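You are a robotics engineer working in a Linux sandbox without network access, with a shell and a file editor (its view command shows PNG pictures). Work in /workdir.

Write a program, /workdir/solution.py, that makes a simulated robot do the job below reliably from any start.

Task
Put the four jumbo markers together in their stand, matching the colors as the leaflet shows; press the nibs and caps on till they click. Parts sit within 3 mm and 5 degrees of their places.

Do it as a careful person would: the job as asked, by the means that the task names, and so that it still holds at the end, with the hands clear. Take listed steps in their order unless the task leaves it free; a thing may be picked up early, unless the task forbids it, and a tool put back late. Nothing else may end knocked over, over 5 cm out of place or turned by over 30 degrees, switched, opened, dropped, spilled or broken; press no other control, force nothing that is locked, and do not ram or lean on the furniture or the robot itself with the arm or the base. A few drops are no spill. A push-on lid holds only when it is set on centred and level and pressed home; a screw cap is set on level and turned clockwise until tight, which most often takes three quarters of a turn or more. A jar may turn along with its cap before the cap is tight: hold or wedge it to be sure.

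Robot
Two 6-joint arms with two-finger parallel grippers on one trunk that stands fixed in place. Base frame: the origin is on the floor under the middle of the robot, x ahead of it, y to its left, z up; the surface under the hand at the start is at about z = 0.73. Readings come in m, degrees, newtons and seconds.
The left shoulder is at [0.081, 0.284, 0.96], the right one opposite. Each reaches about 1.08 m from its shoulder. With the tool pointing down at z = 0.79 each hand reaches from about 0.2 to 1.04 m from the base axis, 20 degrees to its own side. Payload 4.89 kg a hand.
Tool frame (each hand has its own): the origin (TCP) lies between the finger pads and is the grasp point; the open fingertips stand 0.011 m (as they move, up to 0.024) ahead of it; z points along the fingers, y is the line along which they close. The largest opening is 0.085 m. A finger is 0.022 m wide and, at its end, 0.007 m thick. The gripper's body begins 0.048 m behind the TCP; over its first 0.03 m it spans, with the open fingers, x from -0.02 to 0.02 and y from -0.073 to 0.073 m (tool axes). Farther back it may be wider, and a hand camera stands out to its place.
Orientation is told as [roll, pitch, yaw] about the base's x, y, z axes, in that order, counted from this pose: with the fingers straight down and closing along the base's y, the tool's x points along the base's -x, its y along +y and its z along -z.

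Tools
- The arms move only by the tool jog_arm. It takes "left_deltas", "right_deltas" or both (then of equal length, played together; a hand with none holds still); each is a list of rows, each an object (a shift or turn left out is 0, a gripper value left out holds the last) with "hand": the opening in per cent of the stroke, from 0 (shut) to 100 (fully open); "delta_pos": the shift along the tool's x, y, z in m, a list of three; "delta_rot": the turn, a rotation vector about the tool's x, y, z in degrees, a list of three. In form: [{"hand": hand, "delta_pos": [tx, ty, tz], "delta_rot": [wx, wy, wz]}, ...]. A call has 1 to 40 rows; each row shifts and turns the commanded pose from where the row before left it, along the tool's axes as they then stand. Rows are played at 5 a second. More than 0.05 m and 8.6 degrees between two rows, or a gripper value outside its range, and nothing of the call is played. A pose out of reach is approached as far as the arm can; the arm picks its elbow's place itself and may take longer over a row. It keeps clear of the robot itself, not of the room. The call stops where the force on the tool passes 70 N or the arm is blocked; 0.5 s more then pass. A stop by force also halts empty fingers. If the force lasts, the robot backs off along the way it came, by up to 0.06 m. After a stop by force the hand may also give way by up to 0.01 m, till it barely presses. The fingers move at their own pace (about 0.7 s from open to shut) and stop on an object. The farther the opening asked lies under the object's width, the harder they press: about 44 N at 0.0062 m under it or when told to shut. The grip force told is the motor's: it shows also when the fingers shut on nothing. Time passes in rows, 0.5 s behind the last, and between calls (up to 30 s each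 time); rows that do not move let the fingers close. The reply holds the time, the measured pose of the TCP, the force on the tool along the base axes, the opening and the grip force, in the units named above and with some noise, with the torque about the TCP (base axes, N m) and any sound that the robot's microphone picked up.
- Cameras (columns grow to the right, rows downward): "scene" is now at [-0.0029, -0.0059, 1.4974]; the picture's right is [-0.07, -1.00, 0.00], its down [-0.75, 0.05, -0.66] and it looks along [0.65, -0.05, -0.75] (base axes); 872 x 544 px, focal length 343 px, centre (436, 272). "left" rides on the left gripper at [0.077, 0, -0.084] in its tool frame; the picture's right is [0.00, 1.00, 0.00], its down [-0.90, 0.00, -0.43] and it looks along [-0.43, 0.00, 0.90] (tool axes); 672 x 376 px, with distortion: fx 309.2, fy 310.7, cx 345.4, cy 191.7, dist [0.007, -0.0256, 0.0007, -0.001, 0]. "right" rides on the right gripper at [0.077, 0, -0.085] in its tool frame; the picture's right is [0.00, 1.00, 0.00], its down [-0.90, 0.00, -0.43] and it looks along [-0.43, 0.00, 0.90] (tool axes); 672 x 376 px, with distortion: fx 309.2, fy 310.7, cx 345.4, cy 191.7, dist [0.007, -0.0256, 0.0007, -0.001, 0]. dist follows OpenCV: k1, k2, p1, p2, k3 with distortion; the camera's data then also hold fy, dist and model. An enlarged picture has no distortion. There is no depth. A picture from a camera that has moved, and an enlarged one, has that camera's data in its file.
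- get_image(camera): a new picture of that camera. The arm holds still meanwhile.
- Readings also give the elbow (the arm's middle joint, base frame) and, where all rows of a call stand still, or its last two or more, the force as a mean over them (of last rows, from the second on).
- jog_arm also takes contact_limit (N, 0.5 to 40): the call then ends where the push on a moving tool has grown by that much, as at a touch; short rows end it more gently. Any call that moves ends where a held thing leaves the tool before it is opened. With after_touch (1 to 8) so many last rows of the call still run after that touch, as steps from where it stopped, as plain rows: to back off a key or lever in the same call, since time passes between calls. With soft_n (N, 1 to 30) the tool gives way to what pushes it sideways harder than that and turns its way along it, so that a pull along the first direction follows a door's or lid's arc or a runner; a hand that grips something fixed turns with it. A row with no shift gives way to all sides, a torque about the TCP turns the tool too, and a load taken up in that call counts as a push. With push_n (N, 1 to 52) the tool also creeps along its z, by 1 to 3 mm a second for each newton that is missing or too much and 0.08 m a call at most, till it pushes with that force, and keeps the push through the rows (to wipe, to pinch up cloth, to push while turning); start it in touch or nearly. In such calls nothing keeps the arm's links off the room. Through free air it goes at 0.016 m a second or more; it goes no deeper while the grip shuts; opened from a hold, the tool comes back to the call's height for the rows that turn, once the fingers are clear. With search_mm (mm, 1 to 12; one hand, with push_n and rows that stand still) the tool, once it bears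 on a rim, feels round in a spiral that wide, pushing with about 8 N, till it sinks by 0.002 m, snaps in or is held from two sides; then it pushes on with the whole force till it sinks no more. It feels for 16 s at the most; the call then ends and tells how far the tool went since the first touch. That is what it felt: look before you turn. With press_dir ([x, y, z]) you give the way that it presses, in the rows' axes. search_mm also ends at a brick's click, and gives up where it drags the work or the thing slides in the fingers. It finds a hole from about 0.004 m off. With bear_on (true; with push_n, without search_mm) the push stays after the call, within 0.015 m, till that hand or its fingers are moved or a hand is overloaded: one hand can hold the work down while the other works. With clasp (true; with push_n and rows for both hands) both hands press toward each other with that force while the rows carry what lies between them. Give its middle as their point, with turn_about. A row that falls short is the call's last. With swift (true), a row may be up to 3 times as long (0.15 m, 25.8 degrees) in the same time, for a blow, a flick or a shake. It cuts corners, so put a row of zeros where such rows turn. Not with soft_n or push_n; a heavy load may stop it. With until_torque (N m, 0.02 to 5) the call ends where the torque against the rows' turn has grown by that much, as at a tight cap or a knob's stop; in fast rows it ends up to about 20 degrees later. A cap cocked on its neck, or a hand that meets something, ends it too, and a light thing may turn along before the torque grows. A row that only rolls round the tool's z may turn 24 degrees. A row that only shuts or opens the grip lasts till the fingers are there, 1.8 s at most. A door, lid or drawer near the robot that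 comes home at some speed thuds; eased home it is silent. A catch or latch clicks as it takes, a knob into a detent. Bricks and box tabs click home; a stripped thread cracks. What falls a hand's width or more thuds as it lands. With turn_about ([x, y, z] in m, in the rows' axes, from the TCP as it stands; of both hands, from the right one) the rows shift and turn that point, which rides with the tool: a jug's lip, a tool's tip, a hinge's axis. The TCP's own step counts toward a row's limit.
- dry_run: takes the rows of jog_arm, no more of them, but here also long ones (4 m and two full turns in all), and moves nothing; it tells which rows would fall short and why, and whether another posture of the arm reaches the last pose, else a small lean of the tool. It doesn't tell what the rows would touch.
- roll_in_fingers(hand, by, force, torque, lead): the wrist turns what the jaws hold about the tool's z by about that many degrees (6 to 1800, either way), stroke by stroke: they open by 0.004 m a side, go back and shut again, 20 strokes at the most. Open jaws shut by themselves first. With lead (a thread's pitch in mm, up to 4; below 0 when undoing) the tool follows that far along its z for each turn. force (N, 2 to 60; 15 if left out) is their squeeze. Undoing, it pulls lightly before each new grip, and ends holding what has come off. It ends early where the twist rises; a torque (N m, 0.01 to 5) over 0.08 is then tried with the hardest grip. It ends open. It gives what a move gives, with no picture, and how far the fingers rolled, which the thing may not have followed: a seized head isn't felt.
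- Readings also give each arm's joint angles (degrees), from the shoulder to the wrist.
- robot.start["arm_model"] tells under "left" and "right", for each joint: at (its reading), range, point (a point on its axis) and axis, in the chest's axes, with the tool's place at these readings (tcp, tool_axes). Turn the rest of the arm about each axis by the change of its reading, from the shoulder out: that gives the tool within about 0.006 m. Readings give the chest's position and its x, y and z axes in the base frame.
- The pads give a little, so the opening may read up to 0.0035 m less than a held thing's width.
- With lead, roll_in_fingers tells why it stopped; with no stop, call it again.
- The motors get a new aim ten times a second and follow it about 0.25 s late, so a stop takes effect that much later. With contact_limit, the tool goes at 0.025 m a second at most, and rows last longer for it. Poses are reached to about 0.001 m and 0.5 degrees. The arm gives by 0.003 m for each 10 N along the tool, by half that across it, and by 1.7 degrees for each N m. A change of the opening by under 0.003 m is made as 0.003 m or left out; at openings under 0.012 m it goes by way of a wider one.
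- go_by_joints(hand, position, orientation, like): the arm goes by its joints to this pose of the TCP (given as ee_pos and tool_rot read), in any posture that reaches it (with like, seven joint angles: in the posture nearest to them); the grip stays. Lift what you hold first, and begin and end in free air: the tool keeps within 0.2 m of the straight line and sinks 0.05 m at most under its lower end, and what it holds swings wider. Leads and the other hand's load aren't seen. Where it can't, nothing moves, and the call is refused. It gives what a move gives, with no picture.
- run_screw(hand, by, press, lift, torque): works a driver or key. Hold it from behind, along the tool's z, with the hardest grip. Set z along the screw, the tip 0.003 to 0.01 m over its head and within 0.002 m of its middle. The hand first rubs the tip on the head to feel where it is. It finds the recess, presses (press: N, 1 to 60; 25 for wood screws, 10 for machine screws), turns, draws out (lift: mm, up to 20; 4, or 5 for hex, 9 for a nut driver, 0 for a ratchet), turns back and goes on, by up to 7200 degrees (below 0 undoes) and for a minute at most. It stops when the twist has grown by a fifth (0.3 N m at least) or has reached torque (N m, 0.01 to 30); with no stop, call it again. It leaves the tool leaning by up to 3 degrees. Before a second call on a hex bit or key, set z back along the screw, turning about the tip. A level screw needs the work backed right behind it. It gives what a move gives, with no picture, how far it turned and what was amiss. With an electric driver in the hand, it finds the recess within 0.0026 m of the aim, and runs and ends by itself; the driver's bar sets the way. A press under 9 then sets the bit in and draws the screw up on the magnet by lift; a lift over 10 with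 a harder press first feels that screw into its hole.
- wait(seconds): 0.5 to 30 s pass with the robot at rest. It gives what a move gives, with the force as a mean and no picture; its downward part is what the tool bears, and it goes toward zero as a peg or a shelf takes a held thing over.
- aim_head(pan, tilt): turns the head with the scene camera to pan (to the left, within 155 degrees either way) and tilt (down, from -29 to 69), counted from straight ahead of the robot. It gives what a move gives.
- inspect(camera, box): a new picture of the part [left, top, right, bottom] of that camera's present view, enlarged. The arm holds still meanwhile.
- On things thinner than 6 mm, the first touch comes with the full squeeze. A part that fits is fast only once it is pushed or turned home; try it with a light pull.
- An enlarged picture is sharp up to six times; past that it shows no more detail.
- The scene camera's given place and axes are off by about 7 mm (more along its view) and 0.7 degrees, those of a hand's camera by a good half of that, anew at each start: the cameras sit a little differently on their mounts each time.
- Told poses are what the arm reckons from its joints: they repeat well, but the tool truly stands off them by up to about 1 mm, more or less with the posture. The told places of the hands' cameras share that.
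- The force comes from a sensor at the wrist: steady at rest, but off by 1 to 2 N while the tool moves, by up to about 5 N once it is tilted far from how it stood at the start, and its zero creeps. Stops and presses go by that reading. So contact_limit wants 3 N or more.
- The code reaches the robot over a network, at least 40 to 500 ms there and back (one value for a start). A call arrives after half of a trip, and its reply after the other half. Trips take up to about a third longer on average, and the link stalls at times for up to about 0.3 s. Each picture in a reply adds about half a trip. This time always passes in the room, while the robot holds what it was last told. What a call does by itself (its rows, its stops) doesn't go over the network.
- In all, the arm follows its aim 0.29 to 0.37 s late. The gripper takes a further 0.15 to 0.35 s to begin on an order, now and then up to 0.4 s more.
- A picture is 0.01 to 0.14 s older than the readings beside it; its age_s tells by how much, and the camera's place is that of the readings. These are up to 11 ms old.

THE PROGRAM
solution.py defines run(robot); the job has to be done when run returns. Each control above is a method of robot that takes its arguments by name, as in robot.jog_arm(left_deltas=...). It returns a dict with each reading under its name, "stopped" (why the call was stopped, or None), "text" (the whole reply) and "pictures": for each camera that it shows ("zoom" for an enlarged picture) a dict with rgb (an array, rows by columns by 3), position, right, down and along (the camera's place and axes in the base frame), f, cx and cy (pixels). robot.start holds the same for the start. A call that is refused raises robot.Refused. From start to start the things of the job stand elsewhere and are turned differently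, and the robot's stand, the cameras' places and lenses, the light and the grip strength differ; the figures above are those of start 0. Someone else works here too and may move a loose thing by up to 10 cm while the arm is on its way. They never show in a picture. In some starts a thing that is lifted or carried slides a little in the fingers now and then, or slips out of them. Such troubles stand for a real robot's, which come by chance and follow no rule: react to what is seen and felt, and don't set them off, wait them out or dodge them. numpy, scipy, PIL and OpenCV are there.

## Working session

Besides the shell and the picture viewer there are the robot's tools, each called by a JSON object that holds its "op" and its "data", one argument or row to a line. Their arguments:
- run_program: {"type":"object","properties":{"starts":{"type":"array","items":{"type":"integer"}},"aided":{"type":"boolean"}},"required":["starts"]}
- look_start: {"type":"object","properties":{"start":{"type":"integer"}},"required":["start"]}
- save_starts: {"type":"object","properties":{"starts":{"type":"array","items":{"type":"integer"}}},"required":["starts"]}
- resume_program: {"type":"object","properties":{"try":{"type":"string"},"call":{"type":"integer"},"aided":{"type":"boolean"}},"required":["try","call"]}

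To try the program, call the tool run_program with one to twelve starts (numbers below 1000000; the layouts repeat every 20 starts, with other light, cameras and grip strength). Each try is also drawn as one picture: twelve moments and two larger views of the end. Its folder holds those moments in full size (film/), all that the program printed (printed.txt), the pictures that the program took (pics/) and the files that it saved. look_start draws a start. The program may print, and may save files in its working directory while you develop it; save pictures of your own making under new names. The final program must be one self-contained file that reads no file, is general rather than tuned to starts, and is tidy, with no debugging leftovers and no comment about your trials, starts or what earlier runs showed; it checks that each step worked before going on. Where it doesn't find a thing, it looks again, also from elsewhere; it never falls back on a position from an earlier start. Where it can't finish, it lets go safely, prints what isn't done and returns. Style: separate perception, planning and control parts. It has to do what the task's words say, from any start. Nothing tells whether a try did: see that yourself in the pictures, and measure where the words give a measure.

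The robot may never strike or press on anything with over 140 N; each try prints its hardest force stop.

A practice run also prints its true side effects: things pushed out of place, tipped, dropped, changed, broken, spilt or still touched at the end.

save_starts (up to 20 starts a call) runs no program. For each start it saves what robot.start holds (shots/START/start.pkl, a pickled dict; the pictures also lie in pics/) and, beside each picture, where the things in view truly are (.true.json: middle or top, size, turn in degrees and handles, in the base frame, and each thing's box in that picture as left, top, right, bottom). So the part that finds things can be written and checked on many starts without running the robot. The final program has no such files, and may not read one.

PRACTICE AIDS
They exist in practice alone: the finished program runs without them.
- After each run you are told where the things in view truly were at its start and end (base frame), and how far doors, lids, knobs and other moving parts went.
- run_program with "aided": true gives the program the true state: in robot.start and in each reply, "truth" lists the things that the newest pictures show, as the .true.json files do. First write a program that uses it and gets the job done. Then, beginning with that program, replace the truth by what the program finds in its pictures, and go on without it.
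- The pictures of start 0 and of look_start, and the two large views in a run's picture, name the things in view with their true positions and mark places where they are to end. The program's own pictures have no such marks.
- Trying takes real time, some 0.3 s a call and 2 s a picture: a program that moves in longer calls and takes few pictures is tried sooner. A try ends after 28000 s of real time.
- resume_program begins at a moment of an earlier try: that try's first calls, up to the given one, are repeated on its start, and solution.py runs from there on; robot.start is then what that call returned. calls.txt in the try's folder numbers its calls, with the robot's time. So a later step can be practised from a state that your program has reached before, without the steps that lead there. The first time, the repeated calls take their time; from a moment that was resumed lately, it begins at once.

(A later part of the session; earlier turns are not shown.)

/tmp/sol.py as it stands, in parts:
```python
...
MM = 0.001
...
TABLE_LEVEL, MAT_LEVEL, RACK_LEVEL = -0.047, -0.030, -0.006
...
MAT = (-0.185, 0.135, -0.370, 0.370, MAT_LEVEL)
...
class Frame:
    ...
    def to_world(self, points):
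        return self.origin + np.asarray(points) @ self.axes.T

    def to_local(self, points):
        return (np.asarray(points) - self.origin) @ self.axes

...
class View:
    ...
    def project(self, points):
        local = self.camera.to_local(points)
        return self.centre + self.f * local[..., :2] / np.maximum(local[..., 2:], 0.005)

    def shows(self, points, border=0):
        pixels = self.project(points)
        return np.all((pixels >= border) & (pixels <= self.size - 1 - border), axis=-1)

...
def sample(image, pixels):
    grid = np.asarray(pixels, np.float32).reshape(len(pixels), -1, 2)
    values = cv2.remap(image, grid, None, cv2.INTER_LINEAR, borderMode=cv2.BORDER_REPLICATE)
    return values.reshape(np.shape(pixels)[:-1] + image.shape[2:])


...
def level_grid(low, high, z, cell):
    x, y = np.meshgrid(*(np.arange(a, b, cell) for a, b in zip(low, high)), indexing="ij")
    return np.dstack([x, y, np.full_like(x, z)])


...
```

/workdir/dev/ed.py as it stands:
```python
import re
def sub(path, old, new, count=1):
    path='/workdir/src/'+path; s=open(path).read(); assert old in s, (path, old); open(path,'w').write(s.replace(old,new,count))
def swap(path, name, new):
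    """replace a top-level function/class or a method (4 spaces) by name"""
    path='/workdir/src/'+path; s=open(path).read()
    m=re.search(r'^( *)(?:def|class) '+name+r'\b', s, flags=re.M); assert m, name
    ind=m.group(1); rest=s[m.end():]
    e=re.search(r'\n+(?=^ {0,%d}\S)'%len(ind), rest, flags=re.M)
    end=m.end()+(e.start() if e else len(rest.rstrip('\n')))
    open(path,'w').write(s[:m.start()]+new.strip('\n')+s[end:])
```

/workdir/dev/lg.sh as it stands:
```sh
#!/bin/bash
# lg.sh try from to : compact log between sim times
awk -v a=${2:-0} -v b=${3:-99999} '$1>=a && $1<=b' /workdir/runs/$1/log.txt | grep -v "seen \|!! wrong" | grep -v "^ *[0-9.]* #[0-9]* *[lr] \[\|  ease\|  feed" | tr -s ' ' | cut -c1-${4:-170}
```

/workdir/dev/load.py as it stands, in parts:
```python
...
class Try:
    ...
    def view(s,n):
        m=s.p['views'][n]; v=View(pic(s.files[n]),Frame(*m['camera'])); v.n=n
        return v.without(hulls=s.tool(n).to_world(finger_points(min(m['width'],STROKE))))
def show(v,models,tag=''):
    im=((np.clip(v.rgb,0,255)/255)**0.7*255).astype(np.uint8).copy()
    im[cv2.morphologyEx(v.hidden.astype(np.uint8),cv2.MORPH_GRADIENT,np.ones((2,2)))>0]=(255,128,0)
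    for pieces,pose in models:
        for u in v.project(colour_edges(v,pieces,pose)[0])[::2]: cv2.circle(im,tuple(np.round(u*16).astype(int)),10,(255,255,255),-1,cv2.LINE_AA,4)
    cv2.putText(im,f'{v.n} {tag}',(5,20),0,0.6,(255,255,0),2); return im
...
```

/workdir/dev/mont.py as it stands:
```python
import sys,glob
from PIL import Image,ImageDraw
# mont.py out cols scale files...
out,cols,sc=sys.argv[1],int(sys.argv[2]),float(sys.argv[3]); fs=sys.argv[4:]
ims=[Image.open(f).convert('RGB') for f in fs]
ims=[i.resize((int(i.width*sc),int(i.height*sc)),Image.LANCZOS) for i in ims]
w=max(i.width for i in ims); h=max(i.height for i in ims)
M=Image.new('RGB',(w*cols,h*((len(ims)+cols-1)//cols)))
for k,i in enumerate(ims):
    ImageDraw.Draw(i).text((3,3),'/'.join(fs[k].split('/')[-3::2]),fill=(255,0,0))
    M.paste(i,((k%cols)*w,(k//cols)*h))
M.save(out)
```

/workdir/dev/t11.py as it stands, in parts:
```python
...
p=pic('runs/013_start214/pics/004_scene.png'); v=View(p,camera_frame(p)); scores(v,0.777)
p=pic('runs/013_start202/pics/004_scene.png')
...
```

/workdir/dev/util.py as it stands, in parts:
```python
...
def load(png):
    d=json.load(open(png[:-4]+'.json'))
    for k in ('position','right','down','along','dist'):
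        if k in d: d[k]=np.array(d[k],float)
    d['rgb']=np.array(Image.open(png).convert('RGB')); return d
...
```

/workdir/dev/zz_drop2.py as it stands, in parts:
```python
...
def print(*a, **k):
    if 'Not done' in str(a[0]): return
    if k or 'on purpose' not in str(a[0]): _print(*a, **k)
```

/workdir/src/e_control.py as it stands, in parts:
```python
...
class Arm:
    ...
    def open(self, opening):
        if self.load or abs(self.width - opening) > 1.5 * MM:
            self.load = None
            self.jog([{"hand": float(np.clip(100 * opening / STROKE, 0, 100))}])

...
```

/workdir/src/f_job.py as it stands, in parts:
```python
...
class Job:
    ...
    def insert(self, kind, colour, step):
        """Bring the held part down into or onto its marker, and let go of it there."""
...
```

```bash
cd /workdir; for s in 416 407; do echo "#### $s"; dev/lg.sh 042_start$s 100 99999 150 | grep -v "noway\|target\|held\|dry" | sed -n '/MESS/,$p' | head -62; done
```

```text
#### 416
 129.4 #93 MESS barrel blue groove 0.147 0.042
 132.3 #95 SETBACK (messed up on purpose)
 135.1 #96 == blue barrel 1
 145.8 #103 seating 100 [ -0.2 -83.9 0.5] lean [0. 0.9] proud None true (-54.5, 90)
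 181.1 #128 orient blue barrel [148.5 76.5 -36.4] az -90 lean 89.8 0.84 err [0.2 0.5 0.1] tilt 90 
 181.1 #128 roll_out [148.5 76.5 -36.4] az -90 lean 89.8
 191.3 #132 refine 132 [149.1 76.2 -37.3] az -90 lean 89.5 moved [ 0.5 -0.4 -0.5] 0.93 err [ 0.7 0.1 -0.5] tilt 90
 222.0 #145 rolled True
 231.6 #152 orient blue barrel [166.3 76.7 -36.2] az -90 lean 89.9 0.70 err [0.4 0.6 0.3] tilt 90 
 238.0 #155 pick left w 20 play 9 h 20 yaw 0 tilt 0 roll 7
 238.0 #156 refine 156 [166.4 75.3 -37.2] az -90 lean 90.0 moved [ 0.1 -1.4 -1.1] 0.84 err [ 0.5 -0.8 -0.8] tilt 90
 245.1 #160 SETBACK the fingers met something on the way down
 247.9 #161 == blue barrel 2
 255.8 #168 seating 165 [ 0.2 -84. -0.1] lean [-0.3 0.3] proud None true (-54.5, 90)
 291.5 #193 orient blue barrel [166.3 76.4 -36.5] az -90 lean 89.7 0.79 err [0.4 0.3 0.1] tilt 90 
 291.5 #193 roll_out [166.3 76.4 -36.5] az -90 lean 89.7
 303.8 #197 refine 197 [166.9 76. -37.5] az -90 lean 89.4 moved [ 0.5 -0.4 -0.5] 0.93 err [ 0.9 -0.1 -0.7] tilt 90
 320.4 #205 rolled True
 330.3 #212 orient blue barrel [165.8 64. -36.5] az -90 lean 90.0 0.77 err [ 0.8 -0.1 -0.1] tilt 90 
 342.2 #217 pick right w 20 play 6 h 20 yaw 0 tilt 0 roll 7
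 342.2 #218 refine 218 [165.6 64. -36.4] az -90 lean 90.4 moved [ 0.1 -0. -0.4] 0.96 err [ 0.8 -0.1 -0.3] tilt 90
 349.5 #222 SETBACK the fingers met something on the way down
 352.3 #223 == yellow core 0
 356.2 #225 pick right w 10 play 14 h 80 yaw -0 tilt 0 roll 0.0
 356.2 #226 refine 226 [ 70.2 -161. -29.6] az 41 lean 0.1 moved [-0.8 0. 0.4] 1.00 err [-0. -0.2 -0.2] tilt 0
 367.4 #232 picked w 10.4 g 46
 373.1 #235 MESS core yellow groove 0.142 -0.073
 376.0 #237 SETBACK (messed up on purpose)
 378.8 #238 == yellow core 1
 386.3 #245 seating 242 [-0.8 27.8 0.6] lean [-0.3 -0.3] proud None true (-69.0, 90)
 426.5 #270 orient yellow core [ 142.2 -106.9 -41.1] az 90 lean 89.9 0.98 err [ 0.4 -0.4 0.4] tilt 90 
 426.5 #270 roll_out [ 142.2 -106.9 -41.1] az 90 lean 89.9
 442.0 #274 refine 274 [ 142.5 -107.1 -41.2] az 90 lean 89.9 moved [ 0. -0.2 -0.1] 0.65 err [ 0.6 -0.7 0.3] tilt 90
 462.1 #282 rolled True
 474.7 #290 orient yellow core [147. -36.3 -41.2] az 89 lean 89.8 0.97 err [0.5 0.2 0.3] tilt 90 
 474.7 #290 roll_out [147. -36.3 -41.2] az 89 lean 89.8
 489.7 #295 refine 295 [147.4 -36.5 -41.4] az 90 lean 89.8 moved [-0.1 -0.2 -0.1] 1.00 err [ 0.6 -0. 0.2] tilt 90
 507.3 #303 rolled True
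 516.0 #310 orient yellow core [148.3 -13.9 -40.7] az 89 lean 90.2 0.99 err [-0.1 -0.4 0.5] tilt 90 
 516.0 #310 roll_out [148.3 -13.9 -40.7] az 89 lean 90.2
 525.8 #314 refine 314 [148.3 -13.8 -41.1] az 90 lean 90.1 moved [-0.3 0.1 -0.2] 1.00 err [-0.2 -0.3 0.3] tilt 90
 552.1 #326 rolled True
 564.7 #334 orient yellow core [150.3 93.5 -40.9] az -91 lean 90.1 1.00 err [ 0.1 -0. 0.4] tilt 90 
 564.7 #334 roll_out [150.3 93.5 -40.9] az -91 lean 90.1
 573.2 #338 refine 338 [150.3 93.3 -41.3] az -91 lean 90.0 moved [ 0.1 -0.2 -0.3] 0.98 err [ 0.2 -0.2 0.1] tilt 90
 630.9 #365 rolled True
 640.8 #372 orient yellow core [164.1 93.5 -41.1] az -90 lean 90.1 0.97 err [ 0.2 -0.1 0.2] tilt 90 
 650.5 #375 pick left w 10 play 14 h 2 yaw 180 tilt -25 roll 0
 650.5 #376 refine 376 [163.8 93.5 -41.1] az -90 lean 90.0 moved [-0.1 0. 0.1] 1.00 err [-0. -0.1 0.3] tilt 90
 656.9 #380 SETBACK the fingers met something on the way down
 659.7 #381 == yellow core 2
 668.4 #388 seating 385 [-0.6 27.9 0.2] lean [-0.2 -0.5] proud None true (-69.0, 90)
 704.9 #414 orient yellow core [164.1 93.5 -40.9] az -90 lean 90.1 0.99 err [ 0.2 -0.1 0.4] tilt 90 
 704.9 #414 roll_out [164.1 93.5 -40.9] az -90 lean 90.1
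 717.0 #420 refine 420 [163.8 93.3 -41.6] az -90 lean 89.9 moved [ 0. -0.2 -0.3] 0.99 err [ 0.1 -0.2 -0.1] tilt 90
 733.7 #428 rolled True
 747.1 #436 orient yellow core [164.5 -11.9 -41.2] az 90 lean 89.8 0.98 err [-0.1 -0.4 0.4] tilt 90 
 755.7 #439 pick left w 10 play 9 h 80 yaw 6 tilt -35 roll 0.0
 755.7 #440 refine 440 [164.7 -12. -41.3] az 90 lean 89.7 moved [-0.1 -0.1 0.1] 1.00 err [-0.1 -0.6 0.4] tilt 90
 766.8 #446 picked w 10.4 g 46
 802.7 #468 seating 465 [-0.3 28.1 0. ] lean [-0.2 -0.6] proud 0.54 true (0.0, 0)
 802.7 #468 == yellow nib 0
#### 407
 135.5 #92 MESS barrel blue groove 0.147 0.074
 138.6 #94 SETBACK (messed up on purpose)
 141.4 #95 == blue barrel 1
 149.5 #102 seating 99 [ 0.3 -84.1 0.1] lean [-0.4 0.7] proud None true (-54.5, 90)
 188.5 #127 orient blue barrel [147.1 55.4 -36.2] az 88 lean 90.0 0.74 err [-0. 0.4 1.2] tilt 90 
 188.5 #127 roll_out [147.1 55.4 -36.2] az 88 lean 90.0
 199.2 #131 refine 131 [148.5 55.2 -36.9] az 89 lean 89.6 moved [ 0.4 -0.2 -0.3] 0.95 err [0.8 0.2 0.7] tilt 90
 243.5 #150 rolled True
 254.1 #157 orient blue barrel [152.5 143.7 -36.8] az -87 lean 90.1 0.06 err [-15.8 3.8 0.5] tilt 90 
 258.7 #158 == blue barrel 2
 265.1 #164 seating 161 [ 0.5 -83.8 -0.2] lean [-0.5 0.1] proud None true (-54.5, 90)
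 305.7 #189 orient blue barrel [170. 54.9 -36.2] az 88 lean 90.3 0.74 err [ 0. -0.2 1. ] tilt 90 
 317.6 #192 pick left w 20 play 6 h 20 yaw 180 tilt 0 roll 13
 317.6 #193 refine 193 [171.1 53.9 -36.4] az 89 lean 90.1 moved [ 0.3 -1. 0.1] 0.95 err [ 0.6 -1.2 1. ] tilt 90
 325.3 #197 SETBACK the fingers met something on the way down
 328.2 #198 == yellow core 0
 338.3 #203 pick right w 10 play 14 h 80 yaw -0 tilt 0 roll 0.0
 338.3 #204 refine 204 [ 71.2 -160.2 -29.5] az 18 lean 0.1 moved [0.5 0.2 0.5] 1.00 err [ 0.8 -0.2 0.9] tilt 0
 347.0 #208 picked w 10.4 g 40
 355.7 #213 MESS core yellow groove 0.142 -0.005
 358.8 #215 SETBACK (messed up on purpose)
 361.6 #216 == yellow core 1
 369.7 #223 seating 220 [-0.4 28.4 0.4] lean [-0.3 0.5] proud None true (-69.0, 90)
 425.8 #257 orient yellow core [145.4 56.8 -40.9] az -92 lean 90.1 0.98 err [ 0.2 -0.7 1.5] tilt 90 
 425.8 #257 roll_out [145.4 56.8 -40.9] az -92 lean 90.1
 434.9 #261 refine 261 [145.7 56.6 -41.1] az -92 lean 90.1 moved [ 0.6 -0.2 -0.2] 0.84 err [ 0.7 -0.8 1.3] tilt 90
 452.4 #269 rolled True
 464.4 #276 orient yellow core [143.6 -48.4 -41.2] az 88 lean 89.9 0.99 err [0.6 0.1 1.2] tilt 90 
 464.4 #276 roll_out [143.6 -48.4 -41.2] az 88 lean 89.9
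 478.3 #282 refine 282 [144.4 -48.4 -41.8] az 88 lean 89.7 moved [-0.1 -0. -0.2] 0.88 err [0.9 0.1 0.8] tilt 90
 537.5 #308 rolled True
 549.3 #315 orient yellow core [162.2 -48.5 -41.1] az 88 lean 89.8 0.99 err [ 0.1 -0.1 1.5] tilt 90 
 562.0 #320 pick left w 10 play 14 h 44 yaw 0 tilt 0 roll 0
 562.0 #321 refine 321 [161.4 -49. -41.1] az 87 lean 89.7 moved [-0.3 -0.6 0.1] 0.94 err [-0.5 -0.6 1.6] tilt 90
 573.4 #327 picked w 10.4 g 40
 598.2 #339 laid down
 609.5 #346 orient yellow core [-156.4 30.9 -24. ] az -46 lean 89.9 1.00 err [-0.1 -0.4 1.5] tilt 90 
 620.1 #351 pick right w 10 play 14 h 80 yaw 0 tilt -45 roll 0.0
 620.1 #352 refine 352 [-156.5 30.7 -24.4] az -45 lean 89.8 moved [ 0.4 0.3 -0.2] 1.00 err [ 0. -0.4 1.2] tilt 90
 631.8 #358 picked w 10.4 g 40
 665.5 #380 seating 377 [-0.6 28.3 0.8] lean [-0.1 0.5] proud 0.2 true (0.0, 0)
 665.5 #380 == yellow nib 0
 679.8 #388 orient yellow nib [-171.3 296.2 -19.4] az 7 lean 89.8 0.99 err [1.7 0.3 1.1] tilt 90 
 686.0 #391 pick left w 20 play 14 h 12 yaw 0 tilt -45 roll 0.0
 686.0 #392 refine 392 [-171.8 296.2 -19.5] az 7 lean 89.9 moved [-0.5 0. -0.2] 1.00 err [1.2 0.4 0.9] tilt 90
 694.5 #396 picked w 19.6 g 40
 716.2 #408 laid down
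 716.2 #408 == yellow nib 1
 725.1 #415 seating 412 [-0.4 28.3 0.5] lean [-0.4 0.3] proud None true (-97.0, 90)
 738.5 #424 orient yellow nib [-148.7 288.9 -19.8] az -1 lean 89.9 0.99 err [ 1.3 -0.3 0.7] tilt 90 
 743.9 #427 pick left w 20 play 14 h 12 yaw 0 tilt -45 roll 0.0
 743.9 #428 refine 428 [-148.6 288.7 -19.8] az -1 lean 90.1 moved [ 0.1 -0.1 -0.1] 0.99 err [ 1.4 -0.4 0.6] tilt 90
 755.6 #434 picked w 20.0 g 39
 794.5 #462 seating 459 [-0.1 28.6 0.3] lean [-0.3 0.1] proud 0.65 true (-0.0, 0)
 794.5 #462 == yellow cap 0
 807.9 #470 orient yellow cap [-127.3 -309.3 -19. ] az -58 lean 90.0 0.99 err [ 0.5 -0.6 1.4] tilt 90 [(467, 'head', 0.05), (470, 'foot', 1.0)]
 814.4 #473 pick right w 20 play 14 h 18 yaw 0 tilt -35 roll 0.0
 814.4 #474 refine 474 [-126.4 -309.6 -19.4] az -58 lean 89.9 moved [ 0.8 -0.4 -0.3] 1.00 err [ 1.3 -0.9 1. ] tilt 90
 825.9 #480 picked w 19.3 g 40
 868.4 #509 seating 506 [-0.6 28.5 0.4] lean [0. 0.3] proud 0.62 true (0.0, 0)
 872.9 #511 end cpu 59
```

```bash
cd /workdir; for x in "416 160" "416 222" "416 380" "407 197"; do set -- $x; grep "#$2 " runs/042_start$1/log.txt | tr -s ' ' | cut -c1-150; done; grep -h "SETBACK the fingers\| pick " -B1 runs/042_start401/log.txt | grep -v "^--\|noway" | tr -s ' ' | cut -c1-150; R=runs/042_start; python dev/mont.py /tmp/m.png 2 0.9 ${R}416/o_0156_ready.jpg ${R}416/o_0218_ready.jpg ${R}416/o_0376_ready.jpg ${R}407/o_0193_ready.jpg; sed -n '/^def clutter_heights/,$p' src/c_see.py; grep -n "^CELL\|^MAP_\|^WALL\|CELL.*=\|WALL.*=" src/*.py | head
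```

```text
 245.1 #160 l [163.1 54.8 -11.3] [-90.3 0.1 7.2] F [0.6 0. 1. ] w 28.8 ['contac'] stopped in row 11 (left hand): touch by as muc []
 245.1 #160 SETBACK the fingers met something on the way down
 349.5 #222 r [163. 44.3 -13. ] [-90.2 0.1 7. ] F [-0.2 0.7 -0.2] w 25.2 ['contac'] stopped in row 12 (right hand): touch by as mu []
 349.5 #222 SETBACK the fingers met something on the way down
 656.9 #380 l [164.4 92. -3.1] [ 89.5 -25.3 -0. ] F [0.3 0. 1.6] w 24.5 ['contac'] stopped in row 8 (left hand): touch by as much []
 656.9 #380 SETBACK the fingers met something on the way down
 325.3 #197 l [166.9 73.9 -14.3] [-91.2 -0.2 13. ] F [0.7 0. 1.8] w 25.2 ['contac'] stopped in row 12 (left hand): touch by as muc []
 325.3 #197 SETBACK the fingers met something on the way down
 51.8 #38 == yellow barrel 0
 61.5 #43 pick left w 20 play 14 h 70 yaw -0 tilt 0 roll 0.0
 107.6 #77 == blue barrel 0
 112.2 #80 pick left w 20 play 14 h 70 yaw -0 tilt 0 roll 0.0
 235.7 #151 orient blue barrel [167.5 10.5 -36.5] az 89 lean 89.7 0.88 err [-0.3 -0.8 0.5] tilt 90 
 245.5 #154 pick left w 20 play 6 h 40 yaw 180 tilt -25 roll 7
 251.6 #158 l [165.7 50. -12.3] [-91.3 -25. 7.2] F [-0.4 -0.1 0.5] w 26.0 ['contac'] stopped in row 11 (left hand): touch by as muc []
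 251.6 #158 SETBACK the fingers met something on the way down
 379.2 #232 orient blue barrel [168.1 10.3 -36.7] az 89 lean 89.7 0.82 err [-0.4 -0.9 0.3] tilt 90 
 389.4 #235 pick left w 20 play 9 h 40 yaw 180 tilt 0 roll 13
 407.2 #245 == yellow core 0
 418.4 #250 pick right w 10 play 14 h 80 yaw -0 tilt 0 roll 0.0
 683.8 #387 orient yellow core [166.7 -26.1 -41.2] az 89 lean 90.1 0.94 err [-0.4 -0.8 0.6] tilt 90 
 695.5 #392 pick left w 10 play 9 h 44 yaw 180 tilt 0 roll 7
 703.1 #397 l [164.8 17.1 -16. ] [-90.2 0.1 7.2] F [ 0. -0.7 -0.4] w 18.8 ['contac'] stopped in row 13 (left hand): touch by as muc []
 703.1 #397 SETBACK the fingers met something on the way down
 807.9 #457 orient yellow core [168.2 43.7 -41.4] az -90 lean 90.0 0.98 err [-0.8 -1.1 0.4] tilt 90 
 819.8 #462 pick right w 10 play 9 h 23 yaw 0 tilt 0 roll 7
 827.4 #467 r [165.5 21.4 -14.1] [-90.5 0.5 7.2] F [-0.5 -1.3 0.1] w 20.0 ['contac'] stopped in row 11 (right hand): touch by as mu []
 827.4 #467 SETBACK the fingers met something on the way down
def clutter_heights(view, stand):
    """How high the things around the board rise over each cell of a grid on the table."""
    def beyond_mat(points):
        x, y = points[..., 0], points[..., 1]
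        return np.max([MAT[0] - x, x - MAT[1], MAT[2] - y, y - MAT[3]], axis=0)

    grid = level_grid(MAP_LOW, MAP_HIGH, TABLE_LEVEL, CELL)
    pixels, x = view.project(stand.to_world(grid)), grid[..., 0]
    r, g, b = cv2.split(sample(view.rgb, pixels) + 4)
    warmth, yellowness = np.log(r / b), np.log(g / b) - 1.5 * np.log(r / g)
    raised = stand.to_local(view.on_level(pixels, stand.origin[2] + MAT_LEVEL))
    beyond = np.minimum(beyond_mat(grid), beyond_mat(raised))
    rim = (beyond > 0.02) & (beyond < 0.045) & (x < 0)
    wood, mat = np.median(warmth[rim]), np.median(warmth[beyond < -0.03])
    cloth = solid_patches((yellowness > np.median(yellowness[rim]) + 0.25) & (beyond > 0.008), 3, 0.008)
    glare = np.interp(r, (225, 255), (0.35, 0.6))  # wood loses its colour where it is overlit
    pale = (warmth < np.maximum(wood - glare * (wood - mat), 0.04)) & (beyond > 0.008)
    walls = ndimage.binary_opening((pale | ~view.shows(stand.to_world(grid))).mean(axis=0) > 0.85, np.ones(3))
    heights = (solid_patches(pale & (x > MAT[1]), 7, 0.004) | walls) * WALL
    for row in range(1, len(heights)):  # a card leans back from its foot; a wall runs on from the front
        heights[row] = np.minimum(heights[row], heights[row - 1] + np.where(heights[row - 1], 2, 0.5) * CELL)
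    return np.maximum(heights, np.minimum(1.5 * CELL * ndimage.distance_transform_edt(cloth), HEAP))


def solid_patches(mask, width, area):
    """The mask's large patches, with their holes filled and without what is under `width` cells wide."""
    mask = cv2.morphologyEx(mask.astype(np.uint8), cv2.MORPH_CLOSE, np.ones((3, 3)))
    mask = cv2.morphologyEx(ndimage.binary_fill_holes(mask).astype(np.uint8), cv2.MORPH_OPEN, np.ones((width,) * 2))
    patches, _ = ndimage.label(mask)
    return (patches > 0) & (np.bincount(patches.ravel())[patches] * CELL ** 2 > area)

src/c_see.py:2:CELL, WALL, HEAP = 0.01, 0.9, 0.07  # the clutter map's cell; how high a wall and a heap of cloth are
src/c_see.py:3:MAP_LOW, MAP_HIGH = np.array([-0.18, -0.9]), np.array([0.6, 0.9])
```

View /tmp/m.png

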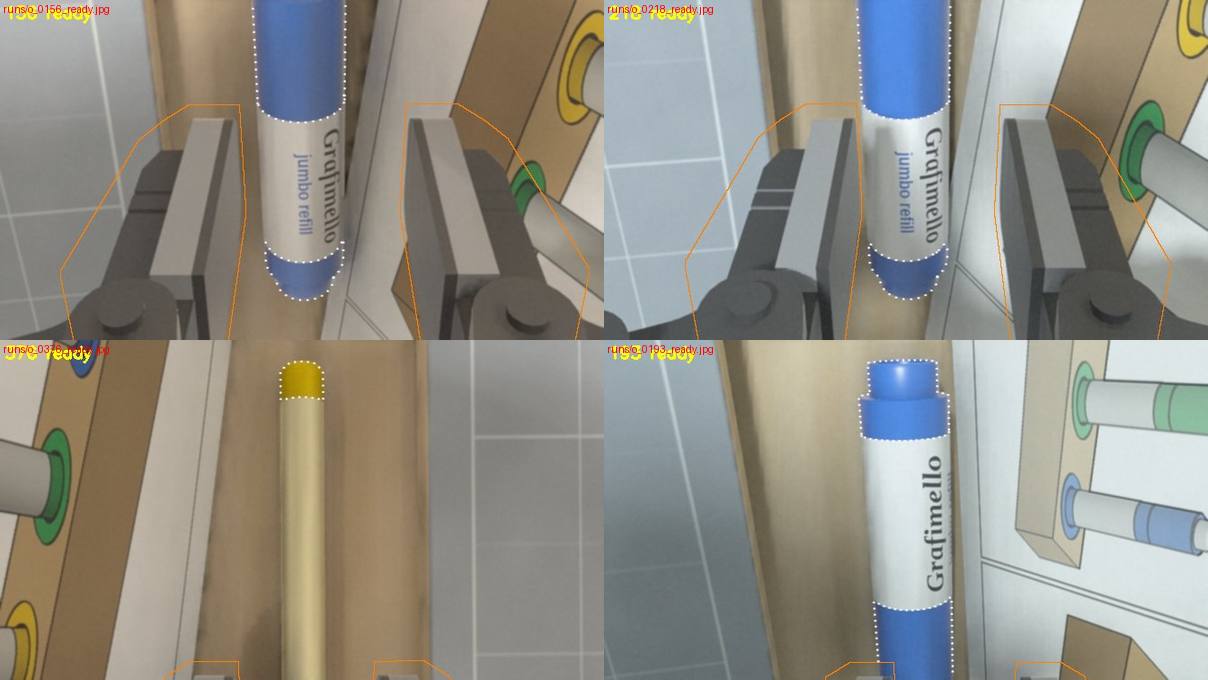

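```bash
cd /workdir; python - <<'EOF'
import json,glob,numpy as np
for d in sorted(glob.glob('shots/*'), key=lambda s:int(s.split('/')[1]))[:20]:
    T={}
    for f in glob.glob(d+'/pics/*scene*.true.json'):
        j=json.load(open(f)); 
        for t in (j['things'] if isinstance(j,dict) else j): T[t['name']]=t
    l=T.get('jumbo marker leaflet'); s=T['beech marker stand']
    if l: print(d, np.round(np.array(l['centre'])-s['centre'],3), l['size'], l['yaw'], s['yaw'])
EOF
sed -n 1,200p src/b_see.py
```

```text
# ======================================================================================
# Perception
# ======================================================================================

PLAIN, COLOURED, PALE = 0, 1, 2
CIRCLE = np.array([(np.cos(a), np.sin(a), 0) for a in np.linspace(0, 2 * np.pi, 36, endpoint=False)])


def camera_frame(picture):
    u, _, vt = np.linalg.svd(np.column_stack([picture[k] for k in ("right", "down", "along")]))
    return Frame(np.array(picture["position"], float), u @ vt)


class View:
    """An undistorted picture, the frame of its camera, and a mask of the pixels to leave aside."""

    def __init__(self, picture, camera):
        self.rgb = cv2.GaussianBlur(picture["rgb"].astype(np.float32), (0, 0), 0.8)
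        self.camera = camera
        self.hidden = np.zeros(self.rgb.shape[:2], bool)
        self.f = picture["f"]
        self.centre = np.array([picture["cx"], picture["cy"]]) - 0.5
        self.size = np.array(self.rgb.shape[1::-1])
        self.tints = {}

    def without(self, solids=(), hulls=()):
        """This view with more left aside: solids as (pieces, pose), and the hulls of sets of points."""
        mask = np.zeros(self.hidden.shape, np.uint8)
        for pieces, pose in solids:
            for _, pixels, _ in silhouettes(self, pieces, pose):
                paint(mask, pixels, 1)
        for points in hulls:
            paint(mask, cv2.convexHull(self.project(points).astype(np.float32))[:, 0], 1)
        view = copy.copy(self)
        view.hidden = self.hidden | (cv2.dilate(mask, np.ones((7, 7))) > 0)
        return view

    def project(self, points):
        local = self.camera.to_local(points)
        return self.centre + self.f * local[..., :2] / np.maximum(local[..., 2:], 0.005)

    def shows(self, points, border=0):
        pixels = self.project(points)
        return np.all((pixels >= border) & (pixels <= self.size - 1 - border), axis=-1)

    def on_level(self, pixels, z):
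        """Where the rays through these pixels meet the level z."""
        flat = (np.asarray(pixels, float) - self.centre) / self.f
        rays = np.concatenate([flat, np.ones_like(flat[..., :1])], axis=-1) @ self.camera.axes.T
        return self.camera.origin + rays * (z - self.camera.origin[2]) / np.minimum(rays[..., 2:], -0.01)

    def scale(self, point):
        """Pixels to the metre at this point."""
        return self.f / max(self.camera.to_local(point)[2], 0.02)

    def tint(self, colour):
        """How clearly each pixel has the colour, from 0 to 1, whatever its brightness."""
        if colour not in self.tints:
            r, g, b = cv2.split(self.rgb)
            lead = {"pink": np.minimum(r - g, r + b - 2 * g), "yellow": g - b - np.abs(r - g),
                    "green": g - np.maximum(r, b), "blue": b - np.maximum(r, g)}[colour]
            self.tints[colour] = np.clip((lead / (self.rgb.max(axis=2) + 10) - 0.1) / 0.35, 0, 1)
        return self.tints[colour]

    def darkness(self):
        return np.clip((45 - self.rgb.max(axis=2)) / 25, 0, 1)


def sample(image, pixels):
    grid = np.asarray(pixels, np.float32).reshape(len(pixels), -1, 2)
    values = cv2.remap(image, grid, None, cv2.INTER_LINEAR, borderMode=cv2.BORDER_REPLICATE)
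    return values.reshape(np.shape(pixels)[:-1] + image.shape[2:])


def silhouettes(view, pieces, pose):
    """Each piece's outline as (is coloured, pixels, points), the farthest piece first."""
    axes, eye = basis(pose.axis), (view.camera.origin - pose.foot) @ pose.axis / MM
    outlines = []
    for coloured, circles in sorted(pieces, key=lambda p: -max(p[1][0][0] - eye, eye - p[1][-1][0])):
        points = pose.foot + np.concatenate([CIRCLE * r + UP * h for h, r in circles]) * MM @ axes.T
        pixels = view.project(points)
        hull = cv2.convexHull(pixels.astype(np.float32), returnPoints=False)[:, 0]
        outlines.append((coloured, pixels[hull], points[hull]))
    return outlines


def paint(canvas, pixels, value):
    cv2.fillConvexPoly(canvas, np.round(np.clip(pixels, -5000, 5000) * 16).astype(np.int32), value, shift=4)


def colour_edges(view, pieces, pose):
    """Points where the model's colour ends, with the picture's normals that lead out of it."""
    labels = np.zeros(view.rgb.shape[:2], np.uint8)
    spacing = max(2.0, 0.8 * MM * view.scale(pose.foot))
    points, normals = [], []
    for coloured, pixels, corners in silhouettes(view, pieces, pose):
        paint(labels, pixels, COLOURED if coloured else PLAIN)
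        sides = np.roll(pixels, -1, axis=0) - pixels
        run = np.concatenate([[0], np.cumsum(np.linalg.norm(sides, axis=1) + 1e-9)])
        place = np.interp(np.arange(0, run[-1], max(spacing, run[-1] / 400)), run, np.arange(len(run)))
        side, share = place.astype(int), (place % 1)[:, None]
        points.append(corners[side] * (1 - share) + np.roll(corners, -1, axis=0)[side] * share)
        normals.append(unit(sides[side][:, ::-1] * (1, -1) + 1e-12))
    points, normals = np.concatenate(points), np.concatenate(normals)
    shown = view.shows(points, border=4)
    points, normals = points[shown], normals[shown]
    pixels = view.project(points)
    inner, outer = (labels[tuple(np.round(pixels + k * normals).astype(int).T[::-1])] for k in (-1.8, 1.8))
    edge = (inner != outer) & ~view.hidden[tuple(np.round(pixels).astype(int).T[::-1])]
    return points[edge], (normals * np.where(inner == COLOURED, 1, -1)[:, None])[edge]


def seek_edges(view, tint, points, normals, reach):
    """How far along each normal the colour really ends (pixels), and whether it clearly does."""
    scale = view.scale(points.mean(axis=0))
    width, span = int(np.clip(0.8 * MM * scale, 2, 5)), int(max(3, reach * scale))
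    steps = np.arange(-span - width, span + width + 1)
    pixels = view.project(points)
    line = sample(tint, pixels[:, None] + steps[:, None] * normals[:, None])
    kernel = np.concatenate([np.ones(width), [0], -np.ones(width)]) / width
    drop = ndimage.correlate1d(line, kernel, axis=1)[:, width:-width]
    steps = steps[width:-width]
    best = np.argmax(drop * (1 - 0.4 * (steps / span) ** 2), axis=1)
    fine = steps[best][:, None] + np.arange(-2.5, 2.6, 0.5)
    colours = sample(view.rgb, pixels[:, None] + fine[..., None] * normals[:, None])
    change = np.square(np.diff(colours, axis=1)).sum(axis=2) ** 2 + 1e-6
    offsets = ((fine[:, 1:] - 0.25) * change).sum(axis=1) / change.sum(axis=1)
    return offsets, drop[np.arange(len(best)), best] > 0.2


@dataclass
class Prior:
    """What is known of a pose beforehand: the spread of a point on its axis, and of its lean."""
    pose: Pose
    spread: tuple  # mm, along the three axes
    lean: tuple  # degrees, toward the three axes
    height: float = 0.0
    axes: np.ndarray = None

    def equations(self, pose):
        """Weighted rows and misfits for a step (shift in mm, turn about the prior's point in degrees)."""
        axes = np.eye(3) if self.axes is None else self.axes
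        rows = np.zeros((6, 6))
        rows[:3, :3] = axes.T
        rows[3:, 3:] = np.cross(pose.axis, axes.T)
        misfit = np.concatenate([(self.pose.at(self.height) - pose.at(self.height)) @ axes / MM,
                                 np.degrees((self.pose.axis - pose.axis) @ axes)])
        weights = 1 / np.array(self.spread + self.lean, float)
        return rows * weights[:, None], misfit * weights


def fit(views, colour, pieces, prior, reach=4 * MM, shaded=False):
    """Fit a model to the edges of its colour; gives the pose and the share of edges confirmed."""
    pose, share = prior.pose, 0.0
    tints = [np.maximum(v.tint(colour), v.darkness()) if shaded else v.tint(colour) for v in views]
    for span in np.repeat(np.geomspace(reach, 0.8 * MM, 4), 2):
        pivot = pose.at(prior.height)
        rows, misfits, slack, expected = [], [], [], 0
        for view, tint in zip(views, tints):
            points, normals = colour_edges(view, pieces, pose)
            expected += len(points)
            if len(points) < 6:
                continue
            offsets, clear = seek_edges(view, tint, points, normals, span)
            local = view.camera.to_local(points)
            slope = np.column_stack([normals, -(normals * local[:, :2]).sum(axis=1) / local[:, 2]])
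            slope = slope @ view.camera.axes.T
            pixel = local[:, 2] / view.f / MM
            swing = np.radians(np.cross((points - pivot) / MM, slope))
            rows.append(np.column_stack([slope, swing, pixel])[clear])
            misfits.append((offsets * pixel)[clear])
            slack.append(np.maximum(0.5, 1.2 * pixel)[clear])
        if sum(map(len, rows)) < 6:
            return pose, 0.0
        rows, misfits, slack = np.concatenate(rows), np.concatenate(misfits), np.concatenate(slack)
        step = robust_step(rows, misfits, np.maximum(slack, span / MM / 3) / 2, *prior.equations(pose))
        axis = Rotation.from_rotvec(step[3:6], degrees=True).apply(pose.axis)
        pose = Pose(pivot + step[:3] * MM - prior.height * axis, axis)
        share = np.sum(np.abs(misfits - rows @ step) < slack) / expected
    return pose, share


def robust_step(rows, misfits, spread, prior_rows, prior_misfits):
    """Least squares that ignores strays; the last unknown is a blur that widens every outline."""
    known = np.zeros((7, 7))
    known[:6, :6] = prior_rows.T @ prior_rows + 1e-3 * np.eye(6)
    known[6, 6] = 1 / 0.3 ** 2
    pull = np.append(prior_rows.T @ prior_misfits, 0)
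    step = np.zeros(7)
    for _ in range(4):
        weights = min(1, 30 / len(rows)) / (spread ** 2 + (misfits - rows @ step) ** 2)
        step = np.linalg.solve(known + rows.T * weights @ rows, pull + rows.T * weights @ misfits)
    return step


def level_grid(low, high, z, cell):
    x, y = np.meshgrid(*(np.arange(a, b, cell) for a, b in zip(low, high)), indexing="ij")
    return np.dstack([x, y, np.full_like(x, z)])
Traceback (most recent call last):
  File "<stdin>", line 7, in <module>
KeyError: 'beech marker stand'
```

```bash
cd /workdir; python - <<'EOF'
import json,glob,numpy as np
for d in sorted(glob.glob('shots/*'), key=lambda s:int(s.split('/')[1]))[:20]:
    T={}
    for f in glob.glob(d+'/pics/*.true.json'):
        j=json.load(open(f)); 
        for t in (j['things'] if isinstance(j,dict) else j): T[t['name']]=t
    l=T.get('jumbo marker leaflet'); 
    bs=[t['centre'] for n,t in T.items() if 'barrel' in n]; s=T.get('beech marker stand')
    print(d, s and s['centre'], l and (l['centre'], l['size'], l['yaw']))
EOF
cat dev/load.py
```

```text
shots/0 None None
shots/1 None None
shots/2 None None
shots/3 None None
shots/4 None None
shots/5 None None
shots/6 None None
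shots/7 None None
shots/8 None None
shots/9 None None
shots/10 None None
shots/11 None None
shots/12 None None
shots/13 None None
shots/14 None None
shots/15 None None
shots/16 None None
shots/17 None None
shots/18 None None
shots/19 None None
import sys,json,glob,types,pickle,numpy as np,cv2,time
from PIL import Image
src=''.join(open(f).read() for f in sorted(glob.glob('/workdir/src/*.py')))
open('/tmp/sol.py','w').write(src); sys.path.insert(0,'/tmp'); sys.dont_write_bytecode=True
import sol
from sol import *
def pic(png,meta=None):
    d=dict(meta or json.load(open(png[:-4]+'.json')))
    for k in ('position','right','down','along'): d[k]=np.array(d[k],float)
    d['rgb']=np.array(Image.open(png).convert('RGB')); return d
class Try:
    def __init__(s,d):
        s.d=d; s.p=pickle.load(open(d+'/dbg.pkl','rb')); o,a,sl=s.p['board']
        p=pic(sorted(glob.glob(d+'/pics/*_scene.png'))[-1]); v=View(p,camera_frame(p)); st,_=stand_from_rings(next(find_rings(v,0.777)))
        s.files=dict(zip(sorted(s.p['views']),sorted(glob.glob(d+'/pics/*_zoom.png'),key=lambda f:int(f.split('/')[-1].split('_')[0]))[-len(s.p['views']):]))
        s.heights=clutter_heights(v,st); s.board=Board(Frame(o,a),sl,s.heights)
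    def tool(s,n): return Frame(*s.p['views'][n]['tool'])
    def view(s,n):
        m=s.p['views'][n]; v=View(pic(s.files[n]),Frame(*m['camera'])); v.n=n
        return v.without(hulls=s.tool(n).to_world(finger_points(min(m['width'],STROKE))))
def show(v,models,tag=''):
    im=((np.clip(v.rgb,0,255)/255)**0.7*255).astype(np.uint8).copy()
    im[cv2.morphologyEx(v.hidden.astype(np.uint8),cv2.MORPH_GRADIENT,np.ones((2,2)))>0]=(255,128,0)
    for pieces,pose in models:
        for u in v.project(colour_edges(v,pieces,pose)[0])[::2]: cv2.circle(im,tuple(np.round(u*16).astype(int)),10,(255,255,255),-1,cv2.LINE_AA,4)
    cv2.putText(im,f'{v.n} {tag}',(5,20),0,0.6,(255,255,0),2); return im
def montage(ims,cols,sc=0.7,out='/tmp/m.png'):
    ims=[cv2.resize(i,None,fx=sc,fy=sc,interpolation=cv2.INTER_AREA) for i in ims]
    h=max(i.shape[0] for i in ims); w=max(i.shape[1] for i in ims)
    M=np.zeros((h*((len(ims)+cols-1)//cols),w*cols,3),np.uint8)
    for k,i in enumerate(ims): M[k//cols*h:k//cols*h+i.shape[0],k%cols*w:k%cols*w+i.shape[1]]=i
    Image.fromarray(M).save(out)
np.set_printoptions(precision=1,suppress=True,linewidth=170)
```

```bash
cd /workdir; python - <<'EOF'
import sys; sys.path.insert(0,'/workdir/dev')
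from ed import *
sub('c_see.py','''def solid_patches(''','''def leaflet_foot(view, stand):
    """The two ends of the line along which the leaflet stands on the table; None if that doesn't show."""
    grid = level_grid((MAT[1] + 6 * MM, -0.35), (MAT[1] + 0.17, 0.35), TABLE_LEVEL, MM)
    points = stand.to_world(grid)
    r, _, b = cv2.split(sample(view.rgb, view.project(points)) + 4)
    paling = -ndimage.gaussian_filter(np.log(r / b), (1.5, 2), order=(1, 0))  # from wood to paper
    hidden = ndimage.binary_dilation(sample(view.hidden.astype(np.uint8), view.project(points)) > 0, iterations=4)
    edge = (paling > 0.03) & (paling == ndimage.maximum_filter1d(paling, 7, axis=0)) & view.shows(points) & ~hidden
    x, y, _ = grid[edge].T
    best = np.zeros(len(x), bool)
    for slope in np.arange(-0.35, 0.35, 0.004) if edge.any() else ():
        offsets = np.round((x - slope * y) / MM).astype(int)
        on_line = np.abs(offsets - np.convolve(np.bincount(offsets), np.ones(3), "same").argmax()) <= 1
        best = on_line if on_line.sum() > best.sum() else best
    if best.sum() < 130:
        return None
    ends = np.percentile(y[best], (1, 99)) + (-3 * MM, 3 * MM)
    return stand.to_world(np.column_stack([np.polyval(np.polyfit(y[best], x[best], 1), ends), ends, [TABLE_LEVEL] * 2]))


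def solid_patches(''')
EOF
cat > dev/t30.py <<'EOF'
from load import *
ims=[]
for d in sorted(glob.glob('runs/042*'))+sorted(glob.glob('runs/023*')):
    t=Try(d); out=[]
    for n in sorted(t.p['views']):
        m=t.p['views'][n]; c=t.board.frame.to_local(m['camera'][0])
        if c[2]<0.38: continue
        v=t.view(n); e=leaflet_foot(v,t.board.frame)
        out.append((n,None if e is None else np.round(t.board.frame.to_local(e)[:,:2].ravel()*1000).astype(int).tolist()))
    print(d[-3:],[o for o in out if o[1]][:6], 'none', sum(o[1] is None for o in out))
EOF
python dev/t30.py
```

```text
401 [(21, [169, -141, 209, 282]), (38, [169, -139, 195, 153]), (105, [169, -141, 209, 283]), (113, [169, -139, 196, 155]), (121, [177, -48, 207, 282]), (169, [169, -141, 209, 282])] none 8
404 [(21, [191, -155, 201, 161]), (38, [187, -262, 200, 150]), (103, [191, -156, 200, 161]), (111, [187, -262, 200, 152]), (119, [192, -51, 198, 160]), (224, [187, -262, 200, 152])] none 5
407 [(21, [196, -152, 184, 200]), (38, [199, -219, 185, 148]), (105, [195, -155, 184, 201]), (113, [198, -219, 184, 151]), (121, [189, -51, 181, 200]), (175, [200, -217, 180, 151])] none 9
412 [(21, [190, -113, 184, 328]), (106, [190, -114, 185, 302]), (298, [193, -112, 188, 300]), (306, [190, -105, 189, 50])] none 7
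413 [(21, [173, -150, 175, 221]), (38, [172, -203, 174, 145]), (103, [173, -148, 175, 221]), (111, [172, -203, 170, 144]), (222, [174, -149, 184, 220]), (341, [173, -201, 182, 147])] none 4
416 [(21, [157, -144, 209, 241]), (38, [154, -175, 196, 151]), (106, [157, -149, 210, 242]), (114, [155, -174, 197, 153]), (122, [169, -47, 208, 241]), (171, [159, -147, 210, 241])] none 10
321 [(21, [168, -142, 208, 281]), (581, [194, 129, 208, 282]), (819, [169, -137, 189, 78])] none 1
323 [(21, [202, -154, 191, 169]), (38, [203, -256, 189, 147])] none 0
324 [(21, [190, -156, 198, 159]), (38, [185, -262, 197, 147])] none 0
327 [(19, [197, -152, 187, 201]), (36, [196, -222, 187, 155]), (883, [196, -222, 190, 81]), (886, [189, 56, 186, 205]), (1207, [196, -222, 186, 152])] none 4
330 [(21, [165, -147, 189, 221]), (38, [161, -198, 183, 153])] none 0
331 [(21, [190, -148, 158, 140]), (38, [208, -282, 157, 138]), (665, [208, -282, 164, 85]), (723, [208, -282, 164, 88])] none 2
332 [(21, [188, -116, 182, 297]), (569, [184, 107, 182, 299]), (597, [186, 113, 186, 301]), (920, [191, -105, 189, 78]), (923, [190, 47, 188, 213]), (952, [191, -105, 189, 79])] none 2
333 [(21, [171, -149, 173, 220]), (38, [173, -200, 173, 151]), (830, [172, -199, 173, 83])] none 1
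337 [(21, [196, -151, 169, 172]), (38, [205, -246, 170, 150]), (169, [196, -153, 169, 172]), (595, [206, -246, 171, 150]), (603, [186, -51, 167, 171])] none 4
339 [(21, [184, -149, 156, 188]), (38, [193, -230, 159, 145])] none 1
```

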